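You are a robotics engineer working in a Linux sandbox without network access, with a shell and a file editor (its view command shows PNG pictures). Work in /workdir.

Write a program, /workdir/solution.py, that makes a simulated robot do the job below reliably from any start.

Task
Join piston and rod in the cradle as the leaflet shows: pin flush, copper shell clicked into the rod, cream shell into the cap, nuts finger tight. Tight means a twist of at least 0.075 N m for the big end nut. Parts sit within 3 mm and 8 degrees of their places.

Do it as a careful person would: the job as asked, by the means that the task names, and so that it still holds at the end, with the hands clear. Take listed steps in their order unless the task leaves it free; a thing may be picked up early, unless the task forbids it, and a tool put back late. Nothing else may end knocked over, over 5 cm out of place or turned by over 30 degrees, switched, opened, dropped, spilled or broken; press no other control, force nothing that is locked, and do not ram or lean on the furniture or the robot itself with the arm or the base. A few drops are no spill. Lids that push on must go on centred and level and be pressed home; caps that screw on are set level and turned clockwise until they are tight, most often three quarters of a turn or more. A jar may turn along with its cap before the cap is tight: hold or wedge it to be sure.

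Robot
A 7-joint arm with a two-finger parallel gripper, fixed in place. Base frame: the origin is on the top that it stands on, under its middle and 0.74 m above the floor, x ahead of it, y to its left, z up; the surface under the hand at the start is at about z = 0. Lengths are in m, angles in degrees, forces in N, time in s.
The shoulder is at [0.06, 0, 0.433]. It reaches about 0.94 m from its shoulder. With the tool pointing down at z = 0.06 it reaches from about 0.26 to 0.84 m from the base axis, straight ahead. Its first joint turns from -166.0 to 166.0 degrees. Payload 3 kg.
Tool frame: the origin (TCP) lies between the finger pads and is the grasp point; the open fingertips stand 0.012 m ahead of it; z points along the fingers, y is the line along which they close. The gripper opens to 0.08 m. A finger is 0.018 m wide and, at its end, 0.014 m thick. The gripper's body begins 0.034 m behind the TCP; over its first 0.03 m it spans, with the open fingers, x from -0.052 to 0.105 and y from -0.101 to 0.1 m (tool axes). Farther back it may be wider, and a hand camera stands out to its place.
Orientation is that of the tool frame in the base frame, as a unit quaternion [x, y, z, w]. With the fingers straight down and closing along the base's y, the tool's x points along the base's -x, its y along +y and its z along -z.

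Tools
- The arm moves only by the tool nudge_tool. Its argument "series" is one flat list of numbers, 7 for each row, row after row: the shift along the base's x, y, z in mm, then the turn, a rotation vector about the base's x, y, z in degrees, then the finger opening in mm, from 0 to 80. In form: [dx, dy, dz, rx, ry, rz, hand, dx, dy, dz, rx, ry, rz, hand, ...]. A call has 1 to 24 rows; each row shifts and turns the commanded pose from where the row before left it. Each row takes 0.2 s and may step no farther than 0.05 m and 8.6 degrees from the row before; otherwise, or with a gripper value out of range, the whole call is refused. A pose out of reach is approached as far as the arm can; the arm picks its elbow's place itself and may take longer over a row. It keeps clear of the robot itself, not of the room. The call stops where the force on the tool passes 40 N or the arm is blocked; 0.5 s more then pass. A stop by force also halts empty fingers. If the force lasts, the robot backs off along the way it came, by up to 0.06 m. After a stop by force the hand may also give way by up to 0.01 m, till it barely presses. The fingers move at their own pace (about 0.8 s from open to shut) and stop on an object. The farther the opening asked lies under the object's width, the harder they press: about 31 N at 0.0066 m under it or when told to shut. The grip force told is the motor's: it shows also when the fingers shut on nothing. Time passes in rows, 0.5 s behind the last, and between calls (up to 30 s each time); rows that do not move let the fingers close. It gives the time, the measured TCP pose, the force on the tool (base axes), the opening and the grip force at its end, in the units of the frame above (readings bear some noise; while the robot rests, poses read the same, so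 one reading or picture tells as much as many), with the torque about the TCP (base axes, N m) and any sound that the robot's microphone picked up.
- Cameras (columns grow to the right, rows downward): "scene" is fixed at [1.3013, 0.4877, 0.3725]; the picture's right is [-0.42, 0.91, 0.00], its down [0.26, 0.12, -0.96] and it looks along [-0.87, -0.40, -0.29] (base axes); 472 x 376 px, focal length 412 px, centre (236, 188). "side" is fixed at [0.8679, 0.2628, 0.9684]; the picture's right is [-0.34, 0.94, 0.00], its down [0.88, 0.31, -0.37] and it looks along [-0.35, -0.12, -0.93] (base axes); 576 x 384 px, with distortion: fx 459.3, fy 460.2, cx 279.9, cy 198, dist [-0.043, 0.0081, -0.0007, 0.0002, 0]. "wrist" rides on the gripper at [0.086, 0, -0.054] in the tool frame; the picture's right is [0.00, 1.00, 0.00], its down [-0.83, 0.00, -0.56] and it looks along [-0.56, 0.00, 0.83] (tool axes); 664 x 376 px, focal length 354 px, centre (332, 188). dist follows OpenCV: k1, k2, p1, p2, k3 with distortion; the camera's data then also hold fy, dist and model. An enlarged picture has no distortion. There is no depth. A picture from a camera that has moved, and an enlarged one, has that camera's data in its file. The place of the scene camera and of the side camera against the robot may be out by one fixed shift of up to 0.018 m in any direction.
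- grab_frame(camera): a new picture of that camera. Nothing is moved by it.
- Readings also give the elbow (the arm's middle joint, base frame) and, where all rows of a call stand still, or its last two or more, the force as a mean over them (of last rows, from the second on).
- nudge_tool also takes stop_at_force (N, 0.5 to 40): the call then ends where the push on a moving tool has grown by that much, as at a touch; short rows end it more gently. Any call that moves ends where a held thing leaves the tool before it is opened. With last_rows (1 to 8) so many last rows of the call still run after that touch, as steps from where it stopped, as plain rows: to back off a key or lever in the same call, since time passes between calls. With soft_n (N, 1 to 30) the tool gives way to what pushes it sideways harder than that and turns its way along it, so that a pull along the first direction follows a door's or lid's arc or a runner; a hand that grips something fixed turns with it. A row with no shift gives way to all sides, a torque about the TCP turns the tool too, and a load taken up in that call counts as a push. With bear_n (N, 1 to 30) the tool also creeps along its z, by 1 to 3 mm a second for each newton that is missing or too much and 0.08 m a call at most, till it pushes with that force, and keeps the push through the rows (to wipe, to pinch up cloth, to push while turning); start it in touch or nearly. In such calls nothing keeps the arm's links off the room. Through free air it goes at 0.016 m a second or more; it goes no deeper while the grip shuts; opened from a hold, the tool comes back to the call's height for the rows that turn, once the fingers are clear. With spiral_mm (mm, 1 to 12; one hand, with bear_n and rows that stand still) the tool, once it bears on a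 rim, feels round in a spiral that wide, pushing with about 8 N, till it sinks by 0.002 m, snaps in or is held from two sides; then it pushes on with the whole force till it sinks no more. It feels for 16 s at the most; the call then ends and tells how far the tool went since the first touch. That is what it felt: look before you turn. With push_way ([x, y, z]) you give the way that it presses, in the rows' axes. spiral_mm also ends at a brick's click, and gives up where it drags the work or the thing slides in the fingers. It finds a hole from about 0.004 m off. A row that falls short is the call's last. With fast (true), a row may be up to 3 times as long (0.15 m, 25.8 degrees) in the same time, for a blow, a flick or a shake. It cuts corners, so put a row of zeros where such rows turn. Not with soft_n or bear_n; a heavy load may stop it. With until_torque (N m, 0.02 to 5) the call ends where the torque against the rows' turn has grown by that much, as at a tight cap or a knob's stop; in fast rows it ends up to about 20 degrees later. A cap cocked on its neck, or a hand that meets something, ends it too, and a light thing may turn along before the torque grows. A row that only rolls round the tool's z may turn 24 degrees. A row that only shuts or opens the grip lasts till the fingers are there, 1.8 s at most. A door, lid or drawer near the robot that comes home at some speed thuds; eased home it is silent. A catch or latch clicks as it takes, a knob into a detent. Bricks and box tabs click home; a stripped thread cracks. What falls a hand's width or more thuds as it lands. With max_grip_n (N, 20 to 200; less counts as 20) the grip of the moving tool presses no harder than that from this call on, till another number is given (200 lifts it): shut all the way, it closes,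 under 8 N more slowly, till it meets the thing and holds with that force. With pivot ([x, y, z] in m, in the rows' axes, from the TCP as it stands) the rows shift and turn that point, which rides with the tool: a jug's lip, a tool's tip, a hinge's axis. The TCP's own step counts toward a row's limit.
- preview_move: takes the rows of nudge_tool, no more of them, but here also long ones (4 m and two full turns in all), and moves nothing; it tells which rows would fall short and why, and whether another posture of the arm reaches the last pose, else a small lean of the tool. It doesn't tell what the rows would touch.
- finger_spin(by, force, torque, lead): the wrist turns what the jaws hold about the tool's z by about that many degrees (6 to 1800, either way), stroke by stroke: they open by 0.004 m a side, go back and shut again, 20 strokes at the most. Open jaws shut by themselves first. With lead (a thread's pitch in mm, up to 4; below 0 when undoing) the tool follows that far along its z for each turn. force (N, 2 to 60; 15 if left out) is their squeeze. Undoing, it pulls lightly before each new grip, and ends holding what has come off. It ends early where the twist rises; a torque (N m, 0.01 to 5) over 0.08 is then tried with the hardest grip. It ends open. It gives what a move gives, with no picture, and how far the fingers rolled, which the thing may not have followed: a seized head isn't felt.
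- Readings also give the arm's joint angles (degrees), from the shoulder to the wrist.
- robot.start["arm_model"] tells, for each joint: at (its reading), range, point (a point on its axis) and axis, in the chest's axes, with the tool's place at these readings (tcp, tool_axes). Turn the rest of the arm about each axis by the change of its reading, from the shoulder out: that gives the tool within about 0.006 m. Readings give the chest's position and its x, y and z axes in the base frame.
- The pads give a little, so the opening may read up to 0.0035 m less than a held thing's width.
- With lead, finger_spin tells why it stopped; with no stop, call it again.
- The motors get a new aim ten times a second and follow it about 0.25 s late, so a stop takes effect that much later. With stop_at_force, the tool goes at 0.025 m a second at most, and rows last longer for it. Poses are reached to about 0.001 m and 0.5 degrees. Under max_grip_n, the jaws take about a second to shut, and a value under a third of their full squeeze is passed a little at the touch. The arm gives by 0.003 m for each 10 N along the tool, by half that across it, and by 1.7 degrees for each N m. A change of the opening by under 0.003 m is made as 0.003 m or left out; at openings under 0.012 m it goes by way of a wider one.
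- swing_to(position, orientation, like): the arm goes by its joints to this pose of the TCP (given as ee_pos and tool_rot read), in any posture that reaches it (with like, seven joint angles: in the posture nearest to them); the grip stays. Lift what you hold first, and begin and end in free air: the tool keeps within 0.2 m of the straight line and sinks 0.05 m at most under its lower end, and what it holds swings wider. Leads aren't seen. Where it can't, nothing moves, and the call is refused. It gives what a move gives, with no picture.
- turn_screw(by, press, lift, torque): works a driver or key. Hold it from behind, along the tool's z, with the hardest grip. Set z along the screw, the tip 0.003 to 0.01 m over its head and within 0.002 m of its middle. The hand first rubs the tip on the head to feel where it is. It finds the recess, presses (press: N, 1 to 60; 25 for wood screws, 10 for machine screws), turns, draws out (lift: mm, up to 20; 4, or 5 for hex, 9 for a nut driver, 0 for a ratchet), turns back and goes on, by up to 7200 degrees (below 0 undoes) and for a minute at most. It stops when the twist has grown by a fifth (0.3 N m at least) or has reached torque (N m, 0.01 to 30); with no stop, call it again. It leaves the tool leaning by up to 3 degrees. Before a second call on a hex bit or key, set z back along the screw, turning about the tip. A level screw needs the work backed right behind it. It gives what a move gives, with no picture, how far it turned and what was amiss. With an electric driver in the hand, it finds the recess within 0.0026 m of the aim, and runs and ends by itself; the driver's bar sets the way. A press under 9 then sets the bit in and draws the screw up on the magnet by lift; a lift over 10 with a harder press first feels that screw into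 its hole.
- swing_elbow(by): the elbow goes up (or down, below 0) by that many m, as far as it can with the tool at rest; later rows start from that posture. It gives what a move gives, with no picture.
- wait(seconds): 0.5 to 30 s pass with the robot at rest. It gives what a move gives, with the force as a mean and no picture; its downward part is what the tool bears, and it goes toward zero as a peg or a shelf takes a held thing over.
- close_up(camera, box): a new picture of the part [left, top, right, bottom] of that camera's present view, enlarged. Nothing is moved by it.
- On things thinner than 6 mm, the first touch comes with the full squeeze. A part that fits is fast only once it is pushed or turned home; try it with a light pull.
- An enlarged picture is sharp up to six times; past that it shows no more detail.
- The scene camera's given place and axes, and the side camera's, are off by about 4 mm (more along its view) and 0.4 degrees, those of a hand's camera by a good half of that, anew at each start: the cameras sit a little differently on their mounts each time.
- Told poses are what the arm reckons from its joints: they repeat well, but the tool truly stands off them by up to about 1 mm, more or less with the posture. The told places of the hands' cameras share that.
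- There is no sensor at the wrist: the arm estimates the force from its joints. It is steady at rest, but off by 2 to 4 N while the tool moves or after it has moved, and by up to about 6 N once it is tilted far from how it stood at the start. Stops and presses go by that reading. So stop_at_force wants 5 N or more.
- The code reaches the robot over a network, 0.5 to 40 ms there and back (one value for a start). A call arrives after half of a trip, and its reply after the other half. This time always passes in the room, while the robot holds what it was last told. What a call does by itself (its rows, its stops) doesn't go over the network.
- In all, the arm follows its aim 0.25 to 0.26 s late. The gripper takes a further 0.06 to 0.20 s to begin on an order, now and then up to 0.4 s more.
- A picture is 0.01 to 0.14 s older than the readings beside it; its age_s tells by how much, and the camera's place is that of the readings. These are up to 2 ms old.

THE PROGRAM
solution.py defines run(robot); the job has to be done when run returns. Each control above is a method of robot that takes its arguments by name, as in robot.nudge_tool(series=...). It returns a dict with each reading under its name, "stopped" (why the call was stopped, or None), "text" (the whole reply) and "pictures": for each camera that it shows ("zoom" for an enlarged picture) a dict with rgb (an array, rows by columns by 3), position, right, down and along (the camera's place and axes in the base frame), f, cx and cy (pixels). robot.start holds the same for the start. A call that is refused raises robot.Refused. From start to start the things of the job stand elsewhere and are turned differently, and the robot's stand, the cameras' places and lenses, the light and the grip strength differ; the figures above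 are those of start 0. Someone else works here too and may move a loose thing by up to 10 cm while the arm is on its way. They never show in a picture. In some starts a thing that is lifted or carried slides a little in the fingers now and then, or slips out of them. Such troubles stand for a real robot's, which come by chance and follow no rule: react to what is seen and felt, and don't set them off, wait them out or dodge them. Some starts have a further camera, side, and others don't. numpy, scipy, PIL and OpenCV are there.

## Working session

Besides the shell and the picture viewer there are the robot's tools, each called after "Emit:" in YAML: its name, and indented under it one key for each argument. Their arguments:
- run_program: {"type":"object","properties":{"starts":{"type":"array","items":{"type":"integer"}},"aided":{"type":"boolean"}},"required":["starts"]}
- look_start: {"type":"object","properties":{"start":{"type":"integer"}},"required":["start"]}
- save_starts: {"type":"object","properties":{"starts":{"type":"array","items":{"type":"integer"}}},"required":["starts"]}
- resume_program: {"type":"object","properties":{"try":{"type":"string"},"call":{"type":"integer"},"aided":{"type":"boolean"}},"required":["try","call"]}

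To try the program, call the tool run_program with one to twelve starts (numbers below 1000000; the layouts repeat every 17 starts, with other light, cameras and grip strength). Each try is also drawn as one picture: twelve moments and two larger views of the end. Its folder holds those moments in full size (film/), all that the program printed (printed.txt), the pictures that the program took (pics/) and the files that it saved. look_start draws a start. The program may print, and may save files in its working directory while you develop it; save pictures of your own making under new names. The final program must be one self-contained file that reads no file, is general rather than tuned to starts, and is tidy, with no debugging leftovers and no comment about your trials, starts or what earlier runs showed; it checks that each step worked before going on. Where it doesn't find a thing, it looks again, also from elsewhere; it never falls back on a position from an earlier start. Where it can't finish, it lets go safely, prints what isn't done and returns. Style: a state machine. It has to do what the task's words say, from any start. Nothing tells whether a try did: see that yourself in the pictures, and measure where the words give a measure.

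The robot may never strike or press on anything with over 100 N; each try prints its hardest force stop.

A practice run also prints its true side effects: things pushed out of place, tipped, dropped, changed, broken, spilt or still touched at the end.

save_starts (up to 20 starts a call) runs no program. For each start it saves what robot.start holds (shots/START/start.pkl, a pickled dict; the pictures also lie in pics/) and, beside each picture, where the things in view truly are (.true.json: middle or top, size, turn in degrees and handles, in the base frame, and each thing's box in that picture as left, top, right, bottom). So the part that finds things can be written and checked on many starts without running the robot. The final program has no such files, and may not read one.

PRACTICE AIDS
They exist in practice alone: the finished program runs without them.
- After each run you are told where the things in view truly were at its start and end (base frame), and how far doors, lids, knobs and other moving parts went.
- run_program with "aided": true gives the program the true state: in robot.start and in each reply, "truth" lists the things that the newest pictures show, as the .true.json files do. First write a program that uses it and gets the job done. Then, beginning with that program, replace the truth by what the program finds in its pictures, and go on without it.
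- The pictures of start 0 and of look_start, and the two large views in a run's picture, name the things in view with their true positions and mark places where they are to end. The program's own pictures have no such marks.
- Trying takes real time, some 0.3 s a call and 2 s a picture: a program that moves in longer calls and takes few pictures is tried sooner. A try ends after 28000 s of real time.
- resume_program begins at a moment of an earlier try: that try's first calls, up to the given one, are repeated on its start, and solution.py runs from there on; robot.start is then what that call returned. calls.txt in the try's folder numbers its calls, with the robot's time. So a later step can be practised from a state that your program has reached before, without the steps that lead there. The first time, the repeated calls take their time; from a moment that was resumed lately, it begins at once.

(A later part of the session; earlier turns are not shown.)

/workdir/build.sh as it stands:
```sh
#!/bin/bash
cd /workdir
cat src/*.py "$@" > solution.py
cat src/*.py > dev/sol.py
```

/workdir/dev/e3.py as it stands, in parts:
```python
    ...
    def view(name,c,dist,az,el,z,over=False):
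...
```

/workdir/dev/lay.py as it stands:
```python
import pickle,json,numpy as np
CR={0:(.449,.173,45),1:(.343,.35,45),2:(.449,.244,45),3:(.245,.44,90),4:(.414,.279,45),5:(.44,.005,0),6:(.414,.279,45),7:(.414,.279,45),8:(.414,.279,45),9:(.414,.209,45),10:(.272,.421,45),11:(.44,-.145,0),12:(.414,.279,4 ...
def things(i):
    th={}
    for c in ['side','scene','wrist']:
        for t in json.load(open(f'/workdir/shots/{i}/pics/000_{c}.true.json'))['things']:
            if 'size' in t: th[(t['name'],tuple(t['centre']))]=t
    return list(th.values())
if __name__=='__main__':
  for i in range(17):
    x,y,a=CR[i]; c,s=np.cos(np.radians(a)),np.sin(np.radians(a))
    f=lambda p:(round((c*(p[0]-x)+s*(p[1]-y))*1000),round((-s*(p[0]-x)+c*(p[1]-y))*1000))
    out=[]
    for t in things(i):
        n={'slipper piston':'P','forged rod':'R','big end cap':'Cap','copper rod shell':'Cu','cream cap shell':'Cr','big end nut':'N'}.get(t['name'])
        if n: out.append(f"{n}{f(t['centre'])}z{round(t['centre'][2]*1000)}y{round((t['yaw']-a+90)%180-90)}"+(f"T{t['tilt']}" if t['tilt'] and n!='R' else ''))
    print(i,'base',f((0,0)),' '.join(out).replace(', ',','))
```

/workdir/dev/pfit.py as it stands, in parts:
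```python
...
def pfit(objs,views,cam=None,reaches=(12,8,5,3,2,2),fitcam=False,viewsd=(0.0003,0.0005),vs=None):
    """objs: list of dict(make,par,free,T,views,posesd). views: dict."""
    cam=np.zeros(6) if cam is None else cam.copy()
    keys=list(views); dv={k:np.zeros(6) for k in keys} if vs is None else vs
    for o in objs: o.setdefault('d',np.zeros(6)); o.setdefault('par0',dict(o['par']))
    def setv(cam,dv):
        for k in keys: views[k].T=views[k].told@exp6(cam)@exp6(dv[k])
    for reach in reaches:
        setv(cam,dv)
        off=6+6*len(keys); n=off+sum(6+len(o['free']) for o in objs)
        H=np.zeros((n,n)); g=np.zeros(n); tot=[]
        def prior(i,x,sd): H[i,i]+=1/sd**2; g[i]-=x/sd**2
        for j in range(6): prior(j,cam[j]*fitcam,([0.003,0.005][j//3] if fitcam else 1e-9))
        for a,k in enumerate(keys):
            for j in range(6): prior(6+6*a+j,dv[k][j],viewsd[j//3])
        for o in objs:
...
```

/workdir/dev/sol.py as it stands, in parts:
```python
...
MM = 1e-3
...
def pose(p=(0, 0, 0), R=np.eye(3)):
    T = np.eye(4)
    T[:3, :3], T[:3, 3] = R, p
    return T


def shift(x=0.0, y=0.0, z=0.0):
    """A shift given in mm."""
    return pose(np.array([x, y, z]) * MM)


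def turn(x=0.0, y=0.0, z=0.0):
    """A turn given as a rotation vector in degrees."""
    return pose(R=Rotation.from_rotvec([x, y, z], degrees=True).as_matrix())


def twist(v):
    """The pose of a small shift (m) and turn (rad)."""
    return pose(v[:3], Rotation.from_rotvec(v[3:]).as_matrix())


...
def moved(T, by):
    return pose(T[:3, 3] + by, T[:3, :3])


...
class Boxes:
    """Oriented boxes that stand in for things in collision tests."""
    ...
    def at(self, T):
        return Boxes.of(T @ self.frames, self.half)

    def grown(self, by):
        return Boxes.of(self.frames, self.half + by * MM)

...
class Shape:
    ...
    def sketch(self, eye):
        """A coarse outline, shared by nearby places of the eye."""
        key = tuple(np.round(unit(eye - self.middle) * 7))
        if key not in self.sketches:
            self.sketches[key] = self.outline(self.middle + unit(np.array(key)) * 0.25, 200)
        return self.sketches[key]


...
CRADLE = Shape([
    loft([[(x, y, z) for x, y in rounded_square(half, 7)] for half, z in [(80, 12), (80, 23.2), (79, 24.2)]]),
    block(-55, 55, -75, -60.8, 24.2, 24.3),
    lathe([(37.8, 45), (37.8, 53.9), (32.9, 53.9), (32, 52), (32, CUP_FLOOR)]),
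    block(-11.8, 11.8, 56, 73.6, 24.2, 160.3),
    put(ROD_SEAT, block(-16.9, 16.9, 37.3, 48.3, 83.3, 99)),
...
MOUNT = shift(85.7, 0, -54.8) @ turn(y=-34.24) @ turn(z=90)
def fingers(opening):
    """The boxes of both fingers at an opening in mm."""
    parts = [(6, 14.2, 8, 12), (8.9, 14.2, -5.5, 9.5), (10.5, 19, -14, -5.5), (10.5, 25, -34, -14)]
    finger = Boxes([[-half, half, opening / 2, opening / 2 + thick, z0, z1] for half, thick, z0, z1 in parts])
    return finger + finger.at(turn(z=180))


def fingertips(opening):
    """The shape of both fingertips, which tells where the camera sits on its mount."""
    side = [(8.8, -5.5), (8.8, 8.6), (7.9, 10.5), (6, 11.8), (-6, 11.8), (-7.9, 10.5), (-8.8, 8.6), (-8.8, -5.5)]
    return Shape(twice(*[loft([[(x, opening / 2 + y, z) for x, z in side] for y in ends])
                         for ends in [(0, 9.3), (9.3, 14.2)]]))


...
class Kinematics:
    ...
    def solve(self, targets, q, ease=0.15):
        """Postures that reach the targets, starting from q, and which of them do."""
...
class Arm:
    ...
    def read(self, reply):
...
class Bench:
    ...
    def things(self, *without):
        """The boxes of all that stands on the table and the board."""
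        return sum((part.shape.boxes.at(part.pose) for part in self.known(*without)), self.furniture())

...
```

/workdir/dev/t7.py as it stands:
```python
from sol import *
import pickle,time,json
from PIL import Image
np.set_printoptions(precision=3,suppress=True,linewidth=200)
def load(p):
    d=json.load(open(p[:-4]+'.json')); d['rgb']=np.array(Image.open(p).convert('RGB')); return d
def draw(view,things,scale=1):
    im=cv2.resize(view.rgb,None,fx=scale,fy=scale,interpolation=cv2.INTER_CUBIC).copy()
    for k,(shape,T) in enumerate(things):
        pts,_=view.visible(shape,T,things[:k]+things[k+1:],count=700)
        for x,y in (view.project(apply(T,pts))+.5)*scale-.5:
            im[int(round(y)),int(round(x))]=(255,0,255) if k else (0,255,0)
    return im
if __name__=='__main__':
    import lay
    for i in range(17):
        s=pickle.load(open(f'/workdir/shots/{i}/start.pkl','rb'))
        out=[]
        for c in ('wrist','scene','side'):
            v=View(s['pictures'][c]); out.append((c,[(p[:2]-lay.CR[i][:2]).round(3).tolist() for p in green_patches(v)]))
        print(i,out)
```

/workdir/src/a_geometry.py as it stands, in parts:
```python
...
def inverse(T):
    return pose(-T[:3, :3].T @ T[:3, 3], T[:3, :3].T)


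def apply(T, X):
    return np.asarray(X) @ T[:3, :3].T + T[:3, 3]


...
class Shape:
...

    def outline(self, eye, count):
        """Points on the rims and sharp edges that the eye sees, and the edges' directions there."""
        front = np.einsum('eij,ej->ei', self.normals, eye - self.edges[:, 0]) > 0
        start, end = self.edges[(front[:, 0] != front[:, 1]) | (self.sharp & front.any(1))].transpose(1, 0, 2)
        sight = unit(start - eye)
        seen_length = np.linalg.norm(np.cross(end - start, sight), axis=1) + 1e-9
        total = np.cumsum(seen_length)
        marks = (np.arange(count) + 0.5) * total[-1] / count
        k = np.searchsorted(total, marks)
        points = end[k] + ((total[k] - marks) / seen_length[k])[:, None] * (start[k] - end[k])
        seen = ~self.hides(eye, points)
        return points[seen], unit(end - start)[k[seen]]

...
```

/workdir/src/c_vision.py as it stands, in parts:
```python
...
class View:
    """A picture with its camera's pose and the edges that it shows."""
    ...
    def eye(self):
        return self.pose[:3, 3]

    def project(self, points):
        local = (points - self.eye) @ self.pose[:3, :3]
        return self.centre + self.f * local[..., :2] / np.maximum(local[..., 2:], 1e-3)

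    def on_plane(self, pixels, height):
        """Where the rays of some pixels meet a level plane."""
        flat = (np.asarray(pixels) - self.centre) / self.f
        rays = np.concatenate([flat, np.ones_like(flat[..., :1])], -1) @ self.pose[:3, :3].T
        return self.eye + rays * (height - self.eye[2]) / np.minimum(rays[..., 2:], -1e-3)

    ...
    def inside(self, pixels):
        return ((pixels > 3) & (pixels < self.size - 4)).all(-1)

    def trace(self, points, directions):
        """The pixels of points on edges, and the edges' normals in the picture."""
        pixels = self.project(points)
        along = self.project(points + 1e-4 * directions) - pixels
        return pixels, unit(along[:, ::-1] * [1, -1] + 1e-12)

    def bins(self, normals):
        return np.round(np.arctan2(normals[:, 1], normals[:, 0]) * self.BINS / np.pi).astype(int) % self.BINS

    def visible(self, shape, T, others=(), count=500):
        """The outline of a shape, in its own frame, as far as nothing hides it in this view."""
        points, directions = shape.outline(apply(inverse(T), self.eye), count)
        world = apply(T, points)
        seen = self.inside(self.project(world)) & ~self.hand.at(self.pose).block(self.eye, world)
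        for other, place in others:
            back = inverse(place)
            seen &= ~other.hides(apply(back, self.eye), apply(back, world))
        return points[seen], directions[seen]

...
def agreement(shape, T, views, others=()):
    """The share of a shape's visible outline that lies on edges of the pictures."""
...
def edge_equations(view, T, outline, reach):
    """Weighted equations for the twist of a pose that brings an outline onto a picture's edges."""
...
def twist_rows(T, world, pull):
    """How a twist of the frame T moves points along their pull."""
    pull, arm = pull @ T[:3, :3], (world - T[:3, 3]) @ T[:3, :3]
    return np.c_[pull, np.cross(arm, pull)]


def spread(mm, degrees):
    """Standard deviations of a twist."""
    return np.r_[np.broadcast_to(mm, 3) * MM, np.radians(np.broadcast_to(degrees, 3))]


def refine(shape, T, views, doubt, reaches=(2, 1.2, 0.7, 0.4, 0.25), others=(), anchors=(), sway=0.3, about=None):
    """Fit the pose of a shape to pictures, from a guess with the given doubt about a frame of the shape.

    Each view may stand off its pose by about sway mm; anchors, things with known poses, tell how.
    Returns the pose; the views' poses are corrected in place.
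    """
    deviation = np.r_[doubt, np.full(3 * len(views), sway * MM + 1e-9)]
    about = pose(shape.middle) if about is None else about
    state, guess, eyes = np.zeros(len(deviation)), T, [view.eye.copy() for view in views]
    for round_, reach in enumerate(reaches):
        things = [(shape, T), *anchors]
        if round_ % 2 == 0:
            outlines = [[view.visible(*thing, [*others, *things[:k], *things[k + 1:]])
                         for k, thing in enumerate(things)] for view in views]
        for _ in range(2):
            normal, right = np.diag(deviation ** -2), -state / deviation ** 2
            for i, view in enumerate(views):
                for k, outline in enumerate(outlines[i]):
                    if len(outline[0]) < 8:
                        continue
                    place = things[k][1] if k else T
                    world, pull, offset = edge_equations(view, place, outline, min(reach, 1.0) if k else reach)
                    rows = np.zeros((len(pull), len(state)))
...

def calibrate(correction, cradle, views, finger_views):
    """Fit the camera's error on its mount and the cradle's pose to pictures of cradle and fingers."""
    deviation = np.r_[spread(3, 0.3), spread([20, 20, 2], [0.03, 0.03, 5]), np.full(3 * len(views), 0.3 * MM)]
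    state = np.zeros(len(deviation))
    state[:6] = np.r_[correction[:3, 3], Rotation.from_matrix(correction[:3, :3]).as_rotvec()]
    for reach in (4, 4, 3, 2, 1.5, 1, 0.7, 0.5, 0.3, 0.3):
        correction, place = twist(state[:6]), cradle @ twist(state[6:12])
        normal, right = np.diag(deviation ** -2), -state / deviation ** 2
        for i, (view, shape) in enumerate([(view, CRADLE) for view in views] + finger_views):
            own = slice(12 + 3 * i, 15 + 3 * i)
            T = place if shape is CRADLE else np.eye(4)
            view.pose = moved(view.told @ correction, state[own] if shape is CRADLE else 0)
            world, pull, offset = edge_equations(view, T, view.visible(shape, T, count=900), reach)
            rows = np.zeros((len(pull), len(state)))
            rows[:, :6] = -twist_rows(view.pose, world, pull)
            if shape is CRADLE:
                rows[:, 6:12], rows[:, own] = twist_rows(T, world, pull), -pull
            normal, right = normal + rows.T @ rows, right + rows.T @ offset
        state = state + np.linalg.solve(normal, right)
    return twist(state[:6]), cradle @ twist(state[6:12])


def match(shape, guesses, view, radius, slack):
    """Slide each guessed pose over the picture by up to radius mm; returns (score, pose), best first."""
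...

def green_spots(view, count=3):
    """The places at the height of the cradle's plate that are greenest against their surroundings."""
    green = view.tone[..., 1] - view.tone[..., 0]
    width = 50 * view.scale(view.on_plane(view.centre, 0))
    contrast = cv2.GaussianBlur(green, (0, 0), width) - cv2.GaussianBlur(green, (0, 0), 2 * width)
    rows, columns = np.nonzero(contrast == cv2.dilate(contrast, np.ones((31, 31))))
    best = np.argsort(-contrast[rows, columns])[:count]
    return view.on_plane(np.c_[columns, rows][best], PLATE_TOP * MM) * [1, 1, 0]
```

View /tmp/m.png

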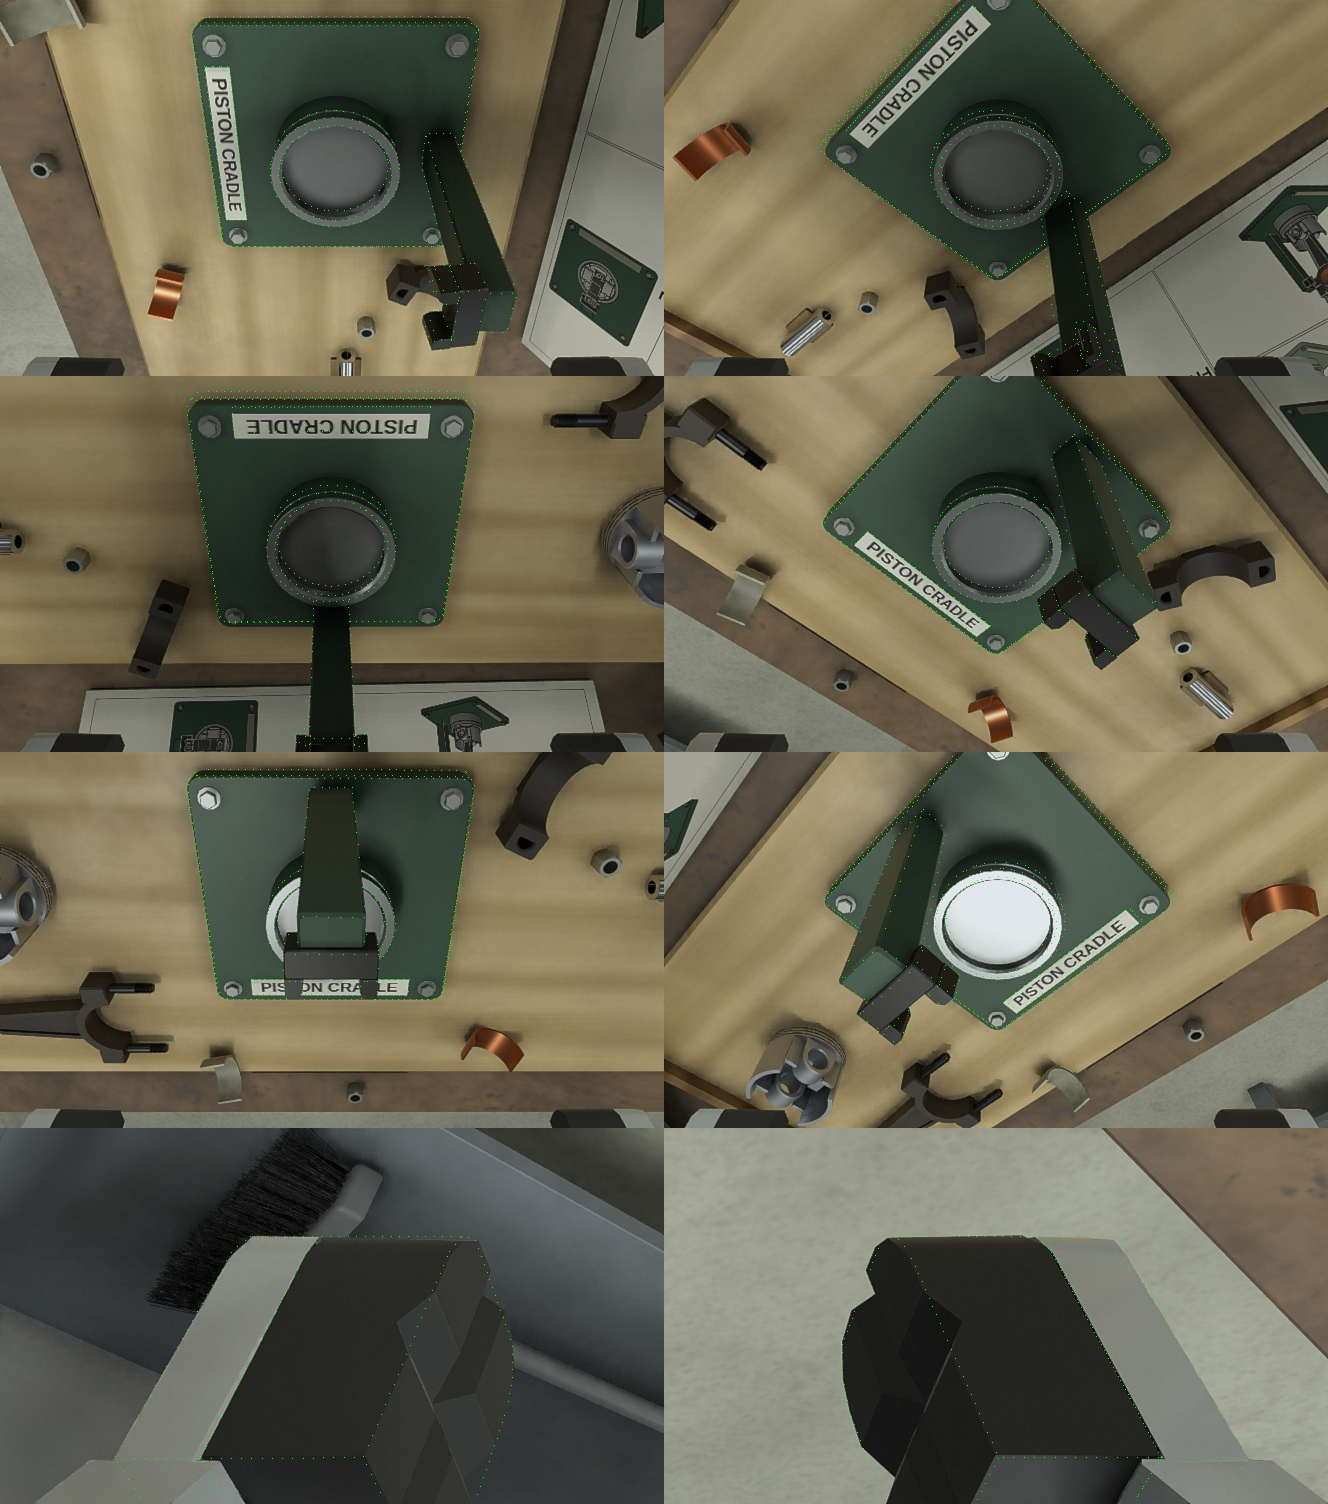

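```bash
cd /workdir; python3 - <<'E'
s=open('/workdir/src/a_geometry.py').read()
s=s.replace('''    def outline(self, eye, count):
        """Points on the rims and sharp edges that the eye sees, and the edges' directions there."""
        front = np.einsum('eij,ej->ei', self.normals, eye - self.edges[:, 0]) > 0
        start, end = self.edges[(front[:, 0] != front[:, 1]) | (self.sharp & front.any(1))].transpose(1, 0, 2)
''','''    def outline(self, eye, count, creases=True):
        """Points on the rims and creases that the eye sees, and the edges' directions there."""
        front = np.einsum('eij,ej->ei', self.normals, eye - self.edges[:, 0]) > 0
        shown = (front[:, 0] != front[:, 1]) | (creases & self.sharp & front.any(1))
        start, end = self.edges[shown].transpose(1, 0, 2)
''')
open('/workdir/src/a_geometry.py','w').write(s)
s=open('/workdir/src/c_vision.py').read()
s=s.replace("def visible(self, shape, T, others=(), count=500):","def visible(self, shape, T, others=(), count=500, creases=True):")
s=s.replace("shape.outline(apply(inverse(T), self.eye), count)","shape.outline(apply(inverse(T), self.eye), count, creases)")
s=s.replace('''        if round_ % 2 == 0:
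            outlines = [[view.visible(*thing, [*others, *things[:k], *things[k + 1:]])
                         for k, thing in enumerate(things)] for view in views]
''','''        outlines = [[view.visible(*thing, [*others, *things[:k], *things[k + 1:]], creases=reach < 0.8)
                     for k, thing in enumerate(things)] for view in views]
''')
s=s.replace("for round_, reach in enumerate(reaches):","for reach in reaches:")
s=s.replace("view.visible(shape, T, count=900), reach)","view.visible(shape, T, (), 900, reach < 0.8), reach)")
open('/workdir/src/c_vision.py','w').write(s)
E
./build.sh; cd dev; python3 t9.py | sed 's/np.float64//g'
```

```text
[-0.78  -2.523  3.137] [-0.088 -0.028  0.034] [413.993 278.433   0.359] [-0.003 -0.009 44.892] [(0.9), (0.49), (0.55), (0.88), (0.86), (0.64), (0.85), (0.9), (0.47), (0.42), (0.84)] 2.4
[-0.784 -2.327  3.038] [ 0.023 -0.043  0.028] [414.138 278.362  -0.038] [-0.004  0.002 44.928] [(0.92), (0.51), (0.87)] 0.7
[-1.008 -2.532  3.19 ] [-0.093  0.07  -0.023] [415.324 278.162  -0.358] [-0.004 -0.01  45.028] [(0.45), (0.87), (0.59)] 0.6
[-0.878 -2.514  3.477] [-0.116  0.061  0.083] [413.184 278.053  -0.649] [-0.01   0.012 44.712] [(0.89), (0.91), (0.45)] 0.6
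[-0.067 -2.768  3.153] [-0.281 -0.363  0.144] [414.882 278.827   0.089] [-0.007 -0.016 44.69 ] [(0.83), (0.36), (0.81)] 0.7
[-2.519  1.119  0.79 ] [ 0.102 -0.052  0.351] [416.519 279.094   0.707] [-0.004 -0.005 44.598] [(0.85), (0.37), (0.6)] 0.4
1 [-0.011  0.053] 0.65 [-0.006  0.007 -0.   ] 50.7 0.28 0.1
1 [-0.011 -0.055] 0.67 [-0.005 -0.014 -0.   ] 45.9 0.25 0.2
1 [0.585 0.367] 0.21 [0.563 0.35  0.   ] 139.6 0.15 0.3
5 [ 0.045 -0.007] 0.52 [ 0.014 -0.002 -0.004] -0.4 0.34 0.1
5 [-0.     0.241] 0.36 [ 0.018  0.222 -0.   ] 167.9 0.23 0.2
5 [0.315 0.514] 0.25 [0.292 0.516 0.   ] -0.2 0.23 0.3
7 [-0.022  0.008] 0.76 [ 0.005  0.001 -0.001] 45.2 0.88 0.1
7 [0.381 0.408] 0.19 [0.378 0.414 0.   ] 138.1 0.19 0.2
7 [0.381 0.655] 0.19 [0.311 0.578 0.001] -44.9 0.39 0.3
8 [-0.017  0.006] 0.78 [-0.001 -0.004 -0.   ] 44.7 0.75 0.1
8 [-0.355  0.478] 0.31 [-0.378  0.507  0.   ] 68.1 0.04 0.2
8 [0.366 0.66 ] 0.19 [0.369 0.647 0.   ] 136.7 0.18 0.2
10 [-0.028  0.003] 0.82 [-0.001  0.     0.001] 44.9 0.84 0.1
10 [ 0.158 -0.435] 0.3 [ 0.165 -0.404  0.001] 130.6 0.25 0.2
10 [ 0.289 -0.374] 0.27 [ 0.195 -0.344 -0.   ] 45.7 0.19 0.2
12 [-0.033 -0.059] 0.62 [-0.011 -0.012  0.002] 45.0 0.43 0.1
12 [-0.032  0.059] 0.53 [-0.012  0.015 -0.004] 135.1 0.42 0.2
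12 [0.629 0.491] 0.1 [0.537 0.384 0.003] 135.6 0.25 0.2
```

```bash
cd /workdir/dev; cat > t10.py <<'E'
from t7 import *
R='/workdir/runs/007_start4/pics/'
def V(n,op=80):
    v=View(load(R+f'{n:03d}_zoom.png')); v.hand=fingers(op).grown(.4).at(inverse(MOUNT)); return v
def F(n,op):
    v=View(load(R+f'{n:03d}_zoom.png')); v.told=MOUNT; return v,fingertips(op)
C0=pose([.414,.279,0])@turn(z=45)
ns=[20,26,32,38,44,49,56,62,68,74,80]
views=[V(n) for n in ns]; fs=[F(*f) for f in [(3,79.9),(4,79.9),(7,50),(8,50),(12,20),(13,20)]]
c,C=calibrate(np.eye(4),C0@shift(1,-2,0)@turn(z=1),views,fs)
for v in views: print((v.eye-(v.told@c)[:3,3])/MM, apply(inverse(C),v.eye)/MM)
ims=[draw(views[k],[(CRADLE,C)],2)[:,200:1100] for k in (2,8,9,1)]
Image.fromarray(np.vstack([np.hstack(ims[k:k+2]) for k in range(0,4,2)])).save('/tmp/m.png')
E
python3 t10.py
```

```text
[ 0.039 -1.422 -0.214] [-168.449   -1.49   315.335]
[-0.98   0.238 -0.048] [-118.706 -117.813  316.082]
[-0.708  0.636  0.176] [   0.97  -166.268  315.983]
[-0.203  0.203 -0.144] [-119.297  118.399  315.215]
[ 0.299  0.707 -0.268] [ -0.565 168.353 314.678]
[-0.378  0.111 -0.161] [117.299 120.436 315.168]
[ 0.921 -0.292  0.261] [100.965   0.028 350.218]
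[1.162 0.904 0.233] [  1.538   2.556 367.74 ]
[-0.349  0.342 -0.214] [  0.709 -26.707 365.377]
[-0.575  0.174  0.247] [-121.492 -211.389  240.201]
[ 0.72  -1.598  0.03 ] [-214.967   76.943  259.856]
```

View /tmp/m.png

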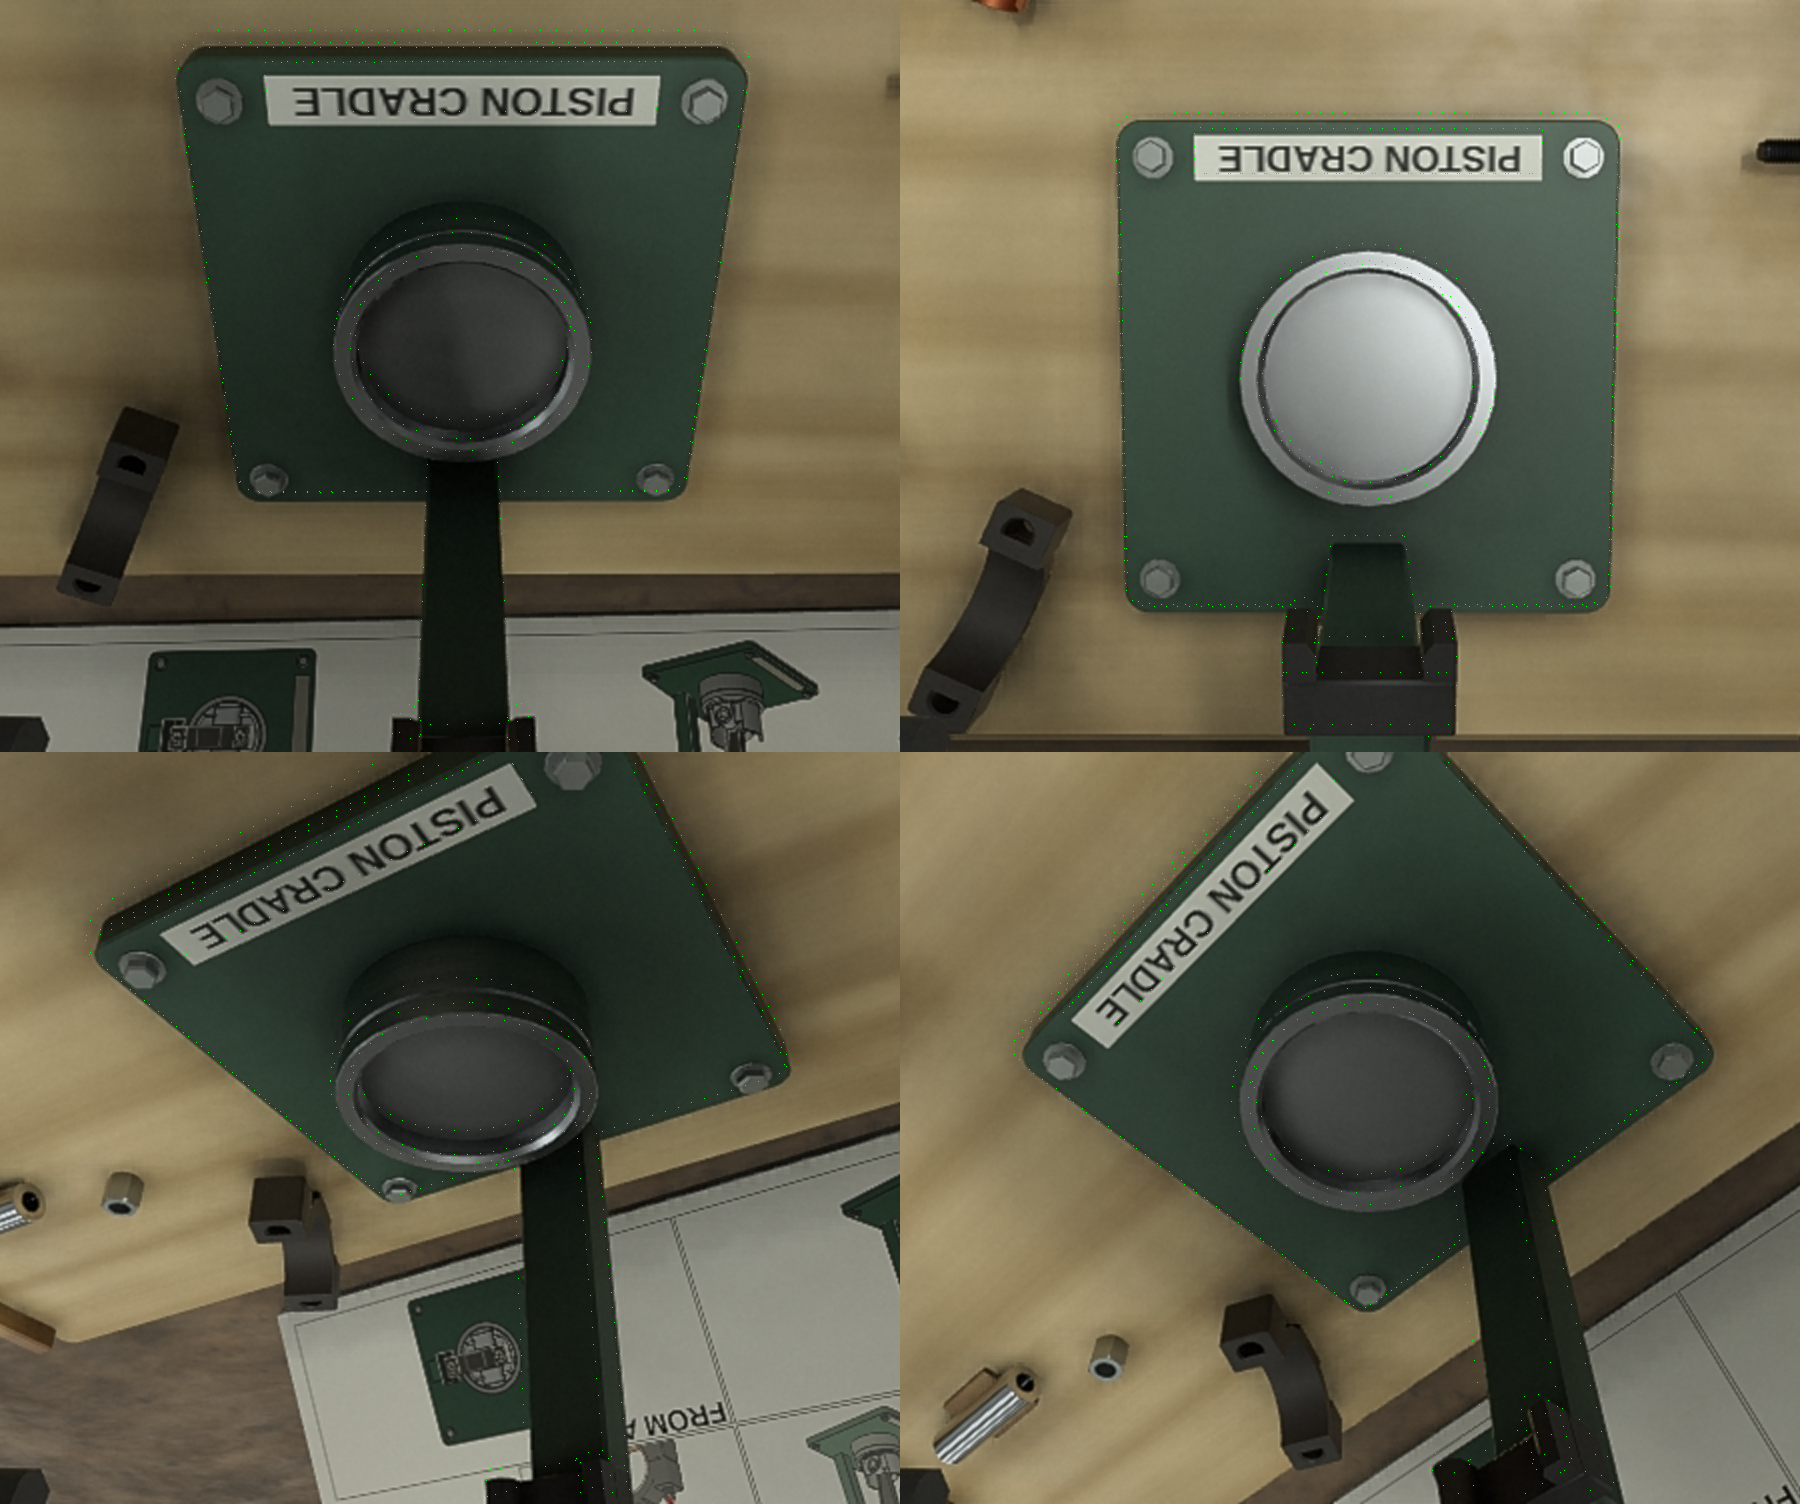

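```bash
cd /workdir/dev; cat >> t10.py <<'E'
c0=twist(np.r_[np.array([-.76,-2.24,2.78])*MM,np.radians([.14,.02,-.08])])
for v,n in zip(views,ns):
    v.pose=v.told@c0
    m=match(CRADLE,[C0],v,12,0.6)
    T=refine(CRADLE,m[0][1],[v],spread([10,10,.1],[.01,.01,2]),(1,.7,.4),sway=0)
    d=json.load(open(R+f'{n:03d}_zoom.json'))
    print(n,round(agreement(CRADLE,C0,[v]),2),(inverse(C0)@T)[:3,3]/MM,Rotation.from_matrix((inverse(C0)@T)[:3,:3]).as_rotvec(degrees=True)[2].round(2),round(agreement(CRADLE,T,[v]),2),d['f'],d['cx'],d['cy'],d['age_s'])
E
python3 t10.py | tail -11; sed -n 13,45p ../runs/007_start4/calls.txt | tr '\n' ';'; cat t3.py | head -50
```

```text
20 0.69 [-0.254  0.93  -0.015] -0.01 0.91 530.8 332.7 188.7 0.024
26 0.56 [-0.629  1.414  0.003] -0.02 0.85 530.8 332.7 188.7 0.022
32 0.47 [-0.593  1.646  0.02 ] 0.01 0.87 530.8 332.7 188.7 0.03
38 0.83 [-0.962  0.214  0.01 ] 0.04 0.92 530.8 332.7 188.7 0.026
44 0.68 [-0.945  0.3    0.009] -0.01 0.86 530.8 332.7 188.7 0.04
49 0.73 [-1.402 -0.17  -0.003] -0.04 0.92 530.8 332.7 188.7 0.015
56 0.48 [-2.007  0.782  0.003] -0.22 0.85 530.8 332.7 188.7 0.038
62 0.42 [-1.813  0.794 -0.009] -0.16 0.93 530.8 332.7 188.7 0.02
68 0.79 [-0.617  0.254  0.042] -0.0 0.87 530.8 332.7 188.7 0.038
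74 0.44 [-0.341  2.298  0.02 ] 0.09 0.84 530.8 332.7 188.7 0.017
80 0.38 [-0.115  2.138  0.004] 0.04 0.85 530.8 332.7 188.7 0.019
13 9.1 s nudge_tool;14 9.8 s nudge_tool;15 11.2 s swing_to;16 12.1 s nudge_tool;17 13.1 s wait;18 13.2 s close_up;19 14.1 s nudge_tool;20 15.8 s swing_to;21 16.7 s nudge_tool;22 17.8 s wait;23 17.8 s close_up;24 18.7 s nudge_tool;25 20.5 s swing_to;26 21.4 s nudge_tool;27 22.5 s wait;28 22.5 s close_up;29 23.4 s nudge_tool;30 27.1 s swing_to;31 28.0 s nudge_tool;32 29.1 s wait;33 29.1 s close_up;34 30.0 s nudge_tool;35 31.9 s swing_to;36 32.9 s nudge_tool;37 33.9 s wait;38 33.9 s close_up;39 34.9 s nudge_tool;40 36.6 s swing_to;41 37.5 s nudge_tool;42 38.5 s wait;43 38.5 s close_up;44 39.5 s nudge_tool;45 43.3 s swing_to;from pfit import *
import pickle,glob,sys
cam=pickle.load(open('cam4.pkl','rb'))
A=lambda *ns:{f'a{n}':load(f'/workdir/runs/006_start4/pics/{n:03d}_zoom') for n in ns}
B=lambda *ns:{f'b{n}':load(f'/workdir/runs/007_start4/pics/{n:03d}_zoom') for n in ns}
def X(s): return put(s,R=ALONG_X)
def rod(Ro,Ri,sw,w0,w1,th,Lc,bi,bo,bw,by,bh,sy,sr,sl,z0,z1):
    return [X(lathe([(Ri,-sw),(Ro,-sw),(Ro,sw),(Ri,sw)],True)),
      X(prism([(-w0,z0),(w0,z0),(w1,z1),(-w1,z1)],-th,th)),
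      put(X(arc(bi,bo,-bw,bw,180,360)),(0,0,Lc)),
      *pair(box(-bw,bw,bi+0.1,by,Lc-bh,Lc),put(lathe([(sr,0),(sr,sl-1),(sr-1,sl)],n=16),(0,sy,Lc)))]
def piston(R,ch,so,si,sa,H,bz,bo,bi,b0,b1,wx0,wx1,wz):
    return [lathe([(R,0),(R,ch)]),*pair(arc(si,so,ch,H,90-sa,90+sa,13),put(X(lathe([(bi,b0),(bo,b0),(bo,b1),(bi,b1)],True)),(0,0,bz)),
      box(wx0,wx1,11,22,ch,wz),box(wx0,wx1,-22,-11,ch,wz))]
def cap(bi,bo,bw,by,bh,py,pz,pw):
    return [X(arc(bi,bo,-bw,bw,0,180)),*pair(box(-bw,bw,bi+0.1,by,0,bh)),box(-pw,pw,-py,py,25,pz)]
def shell(ri,ro,w,a): return [X(arc(ri,ro,-w,w,180+a,360-a))]
def pin(r,h,c,ri): return [X(lathe([(ri,-h),(r-c,-h),(r,-h+c),(r,h-c),(r-c,h),(ri,h)],True))]
def nut(af,h,c,ro,ri): return [lathe([(af/1.732,-h+c),(af/1.732,h-c)],n=6),lathe([(ri,-h),(ro,-h),(ro,h),(ri,h)],True,n=24)]
which=sys.argv[1]
sd=[.003,.003,.0005,.002,.002,.03]
if which=='rod':
    v={**A(64),**B(86,92,98,104)}
    R=Rv(z=45)@np.array([[0,0,1],[0,-1,0],[1,0,0]])
    o=dict(make=rod,par=dict(Ro=12,Ri=8.2,sw=10,w0=8,w1=14,th=6,Lc=105,bi=22,bo=28,bw=10,by=37,bh=18,sy=29,sr=3.7,sl=30,z0=9,z1=81),T=pose(np.array([0.344,0.068,0.022])-R@[0,0,0.0615],R),posesd=[.0005,.003,.003,.03,.002,.002],fix=['z0','z1'])
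if which=='piston':
    v={**A(48,56),**B(110,117,104,86)}
    o=dict(make=piston,par=dict(R=31,ch=13,so=31,si=28,sa=44,H=47,bz=25.6,bo=12.5,bi=8.2,b0=11.3,b1=26.2,wx0=18,wx1=21,wz=35.6),T=pose([0.261,0.1347,0.012],Rv(z=45)),posesd=sd,fix=["H"])
if which=='cap':
    v={**A(119,125),**B(123,129,135)}
    o=dict(make=cap,par=dict(bi=22,bo=28,bw=10,by=37.5,bh=20,py=11,pz=30,pw=9),T=pose([0.445,0.419,0.042],Rv(z=20)@Rv(x=180)),posesd=sd,fix=[])
if which=='cream':
    v=A(71,77); o=dict(make=shell,par=dict(ri=20,ro=22,w=10,a=1),T=pose([0.465,0.108,0.034],Rv(z=58)),posesd=sd,fix=[])
if which=='copper':
    v=A(83,89); o=dict(make=shell,par=dict(ri=20,ro=22,w=10,a=1),T=pose([0.591,0.276,0.034],Rv(z=-63)),posesd=sd,fix=[])
if which=='pin':
    v=A(95,101); o=dict(make=pin,par=dict(r=8,h=27,c=0.6,ri=4.5),T=pose([0.569,0.449,0.02],Rv(z=45)),posesd=sd,fix=[])
if which=='nut':
    v=A(107,113); o=dict(make=nut,par=dict(af=13,h=6.5,c=0.8,ro=6.3,ri=4.3),T=pose([0.57,0.155,0.0065],Rv(z=156+30)),posesd=sd,fix=[])
o['free']=[p for p in o['par'] if p not in o['fix']]; o['views']=list(v)
pfit([o],v,cam=cam,reaches=(20,16,12,8,8,5,5,3,2,2),viewsd=(0.0003,0.0006))
grid([overlay(v[k],[(o['shape'],o['Tf'])],1.8) for k in list(v)[:3]],3,f'/tmp/{which}.png')
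```

```bash
cd /workdir; python3 - <<'E'
s=open('/workdir/src/c_vision.py').read()
a=s.index("def calibrate("); b=s.index("def green_spots")
s=s[:a]+'''def match(shape, guesses, view, radius, slack, level=True):
    """Slide each guessed pose over the picture by up to radius mm, on its level or across the view.

    Returns pairs of score and pose, the best first.
    """
    scale = view.scale(apply(guesses[0], shape.middle))
    slack = max(slack * scale, 1.5)
    stride, span = max(int(slack), 1), int(radius * scale)
    steps = np.arange(-(span // stride), span // stride + 1) * stride
    pad = span + 1
    merit = np.pad(np.uint8(255 * np.exp(-0.5 * (view.distance / slack) ** 2)), [(0, 0), (pad, pad), (pad, pad)])
    slides = (steps[:, None] * merit.shape[2] + steps).ravel()
    results = []
    for T in guesses:
        eye = apply(inverse(T), view.eye)
        points, directions = shape.sketch(eye) if len(guesses) > 80 else view.visible(shape, T, count=300)
        pixels, normals = view.trace(apply(T, points), directions @ T[:3, :3].T)
        seen = view.inside(pixels)
        x, y = np.round(pixels[seen]).astype(int).T + pad
        cells = np.ravel_multi_index((view.bins(normals[seen]), y, x), merit.shape)
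        scores = merit.ravel()[cells[:, None] + slides].sum(0) / (255 * max(seen.sum(), 0.7 * len(seen), 60))
        slide = steps[list(divmod(scores.argmax(), len(steps)))][::-1]
        middle = apply(T, shape.middle)
        if level:
            found = view.on_plane(view.project(middle) + slide, middle[2])
        else:
            found = middle + view.pose[:3, :2] @ slide * MM / view.scale(middle)
        results.append((scores.max(), moved(T, found - middle)))
    return sorted(results, key=lambda result: -result[0])


def calibrate(cradle, views, finger_view, tips):
    """Fit the camera's error on its mount and the cradle's pose to pictures of the cradle and the fingertips."""
    finger_view.pose = finger_view.told = MOUNT
    finger_view.hand = Boxes()
    sights = [(finger_view, tips, np.eye(4))] + [(view, CRADLE, cradle) for view in views]
    slides = [T[:3, 3] - match(shape, [T], view, 14, 1.0, level=False)[0][1][:3, 3] for view, shape, T in sights]
    state = np.r_[np.zeros(12), np.ravel(slides)]
    deviation = np.r_[spread(3, 0.25), spread([20, 20, 1], [0.03, 0.03, 5]),
                      np.repeat([0.02] + [0.5] * len(views), 3) * MM]
    for reach in (1.5, 1.5, 1.5, 1, 1, 1, 0.7, 0.5, 0.3, 0.3):
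        correction, place = twist(state[:6]), cradle @ twist(state[6:12])
        normal, right = np.diag(deviation ** -2), -state / deviation ** 2
        for i, (view, shape, T) in enumerate(sights):
            own, T = slice(12 + 3 * i, 15 + 3 * i), place if i else T
            view.pose = moved(view.told @ correction, state[own])
            world, pull, offset = edge_equations(view, T, view.visible(shape, T, (), 900, reach < 0.8), reach)
            rows = np.zeros((len(pull), len(state)))
            rows[:, :6], rows[:, own] = -twist_rows(view.pose, world, pull), -pull
            if i:
                rows[:, 6:12] = twist_rows(T, world, pull)
            normal, right = normal + rows.T @ rows, right + rows.T @ offset
        state = state + np.linalg.solve(normal, right)
    return twist(state[:6]), cradle @ twist(state[6:12])


'''+s[b:]
open('/workdir/src/c_vision.py','w').write(s)
E
./build.sh; cd dev; cat > t9.py <<'E'
from t7 import *
R='/workdir/runs/007_start4/pics/'
def V(n,op=80):
    v=View(load(R+f'{n:03d}_zoom.png')); v.hand=fingers(op).grown(.4).at(inverse(MOUNT)); return v
C0=pose([.414,.279,0])@turn(z=45)
for cv,fv in [([20,26,32,38,44,49,56,62,68,74,80],(3,79.9)),([20,32,44],(4,79.9)),([26,38,49],(7,50)),([56,62,68],(12,20)),([56,74,80],(13,20)),([20,32,56,74],None)]:
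    t=time.time(); views=[V(n) for n in cv]; f=V(fv[0]) if fv else View(load(R+'000_wrist.png'))
    c,C=calibrate(C0@shift(3,-2,0)@turn(z=1),views,f,fingertips(fv[1] if fv else 80.1))
    print(c[:3,3]/MM,Rotation.from_matrix(c[:3,:3]).as_rotvec(degrees=True),C[:3,3]/MM,Rotation.from_matrix(C[:3,:3]).as_rotvec(degrees=True),np.array([round(agreement(CRADLE,C,[v]),2) for v in views]),round(time.time()-t,1))
    if len(cv)>5: print(np.array([(v.eye-(v.told@c)[:3,3])/MM for v in views]).round(1).tolist())
E
python3 t9.py
```

```text
[-0.618 -2.445  2.231] [ 0.122  0.017 -0.067] [412.567 278.928   0.656] [-0.023  0.026 44.969] [0.89 0.84 0.9  0.92 0.86 0.92 0.86 0.89 0.92 0.87 0.84] 1.8
[[-0.3, -0.4, 0.3], [0.1, -0.2, 0.1], [-0.2, -0.3, -0.2], [-0.1, 0.3, 0.0], [-0.3, 0.0, 0.1], [-0.6, 0.6, 0.1], [0.6, 0.7, 0.0], [0.4, 0.5, 0.3], [-0.8, 0.4, -0.8], [0.3, -0.4, -0.2], [0.7, -1.3, 0.3]]
[-1.425 -2.26   2.474] [ 0.176  0.127 -0.053] [412.869 279.137   0.213] [-0.001  0.01  45.03 ] [0.89 0.9  0.86] 0.5
[-0.802 -2.115  2.656] [ 0.283 -0.012 -0.082] [412.73  278.504  -0.297] [-0.009  0.009 44.987] [0.85 0.9  0.92] 0.5
[-0.949 -2.551  2.903] [-0.013  0.124 -0.014] [412.518 278.581   0.169] [-0.012  0.019 44.816] [0.87 0.95 0.92] 0.5
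[-1.229 -2.737  2.038] [ 0.003  0.062 -0.075] [412.387 279.271   0.808] [ 0.001  0.002 44.972] [0.88 0.86 0.85] 0.5
[-1.048 -2.301  2.619] [ 0.107  0.071 -0.03 ] [412.516 279.272   0.473] [ 0.002  0.011 44.94 ] [0.91 0.91 0.85 0.87] 0.6
```

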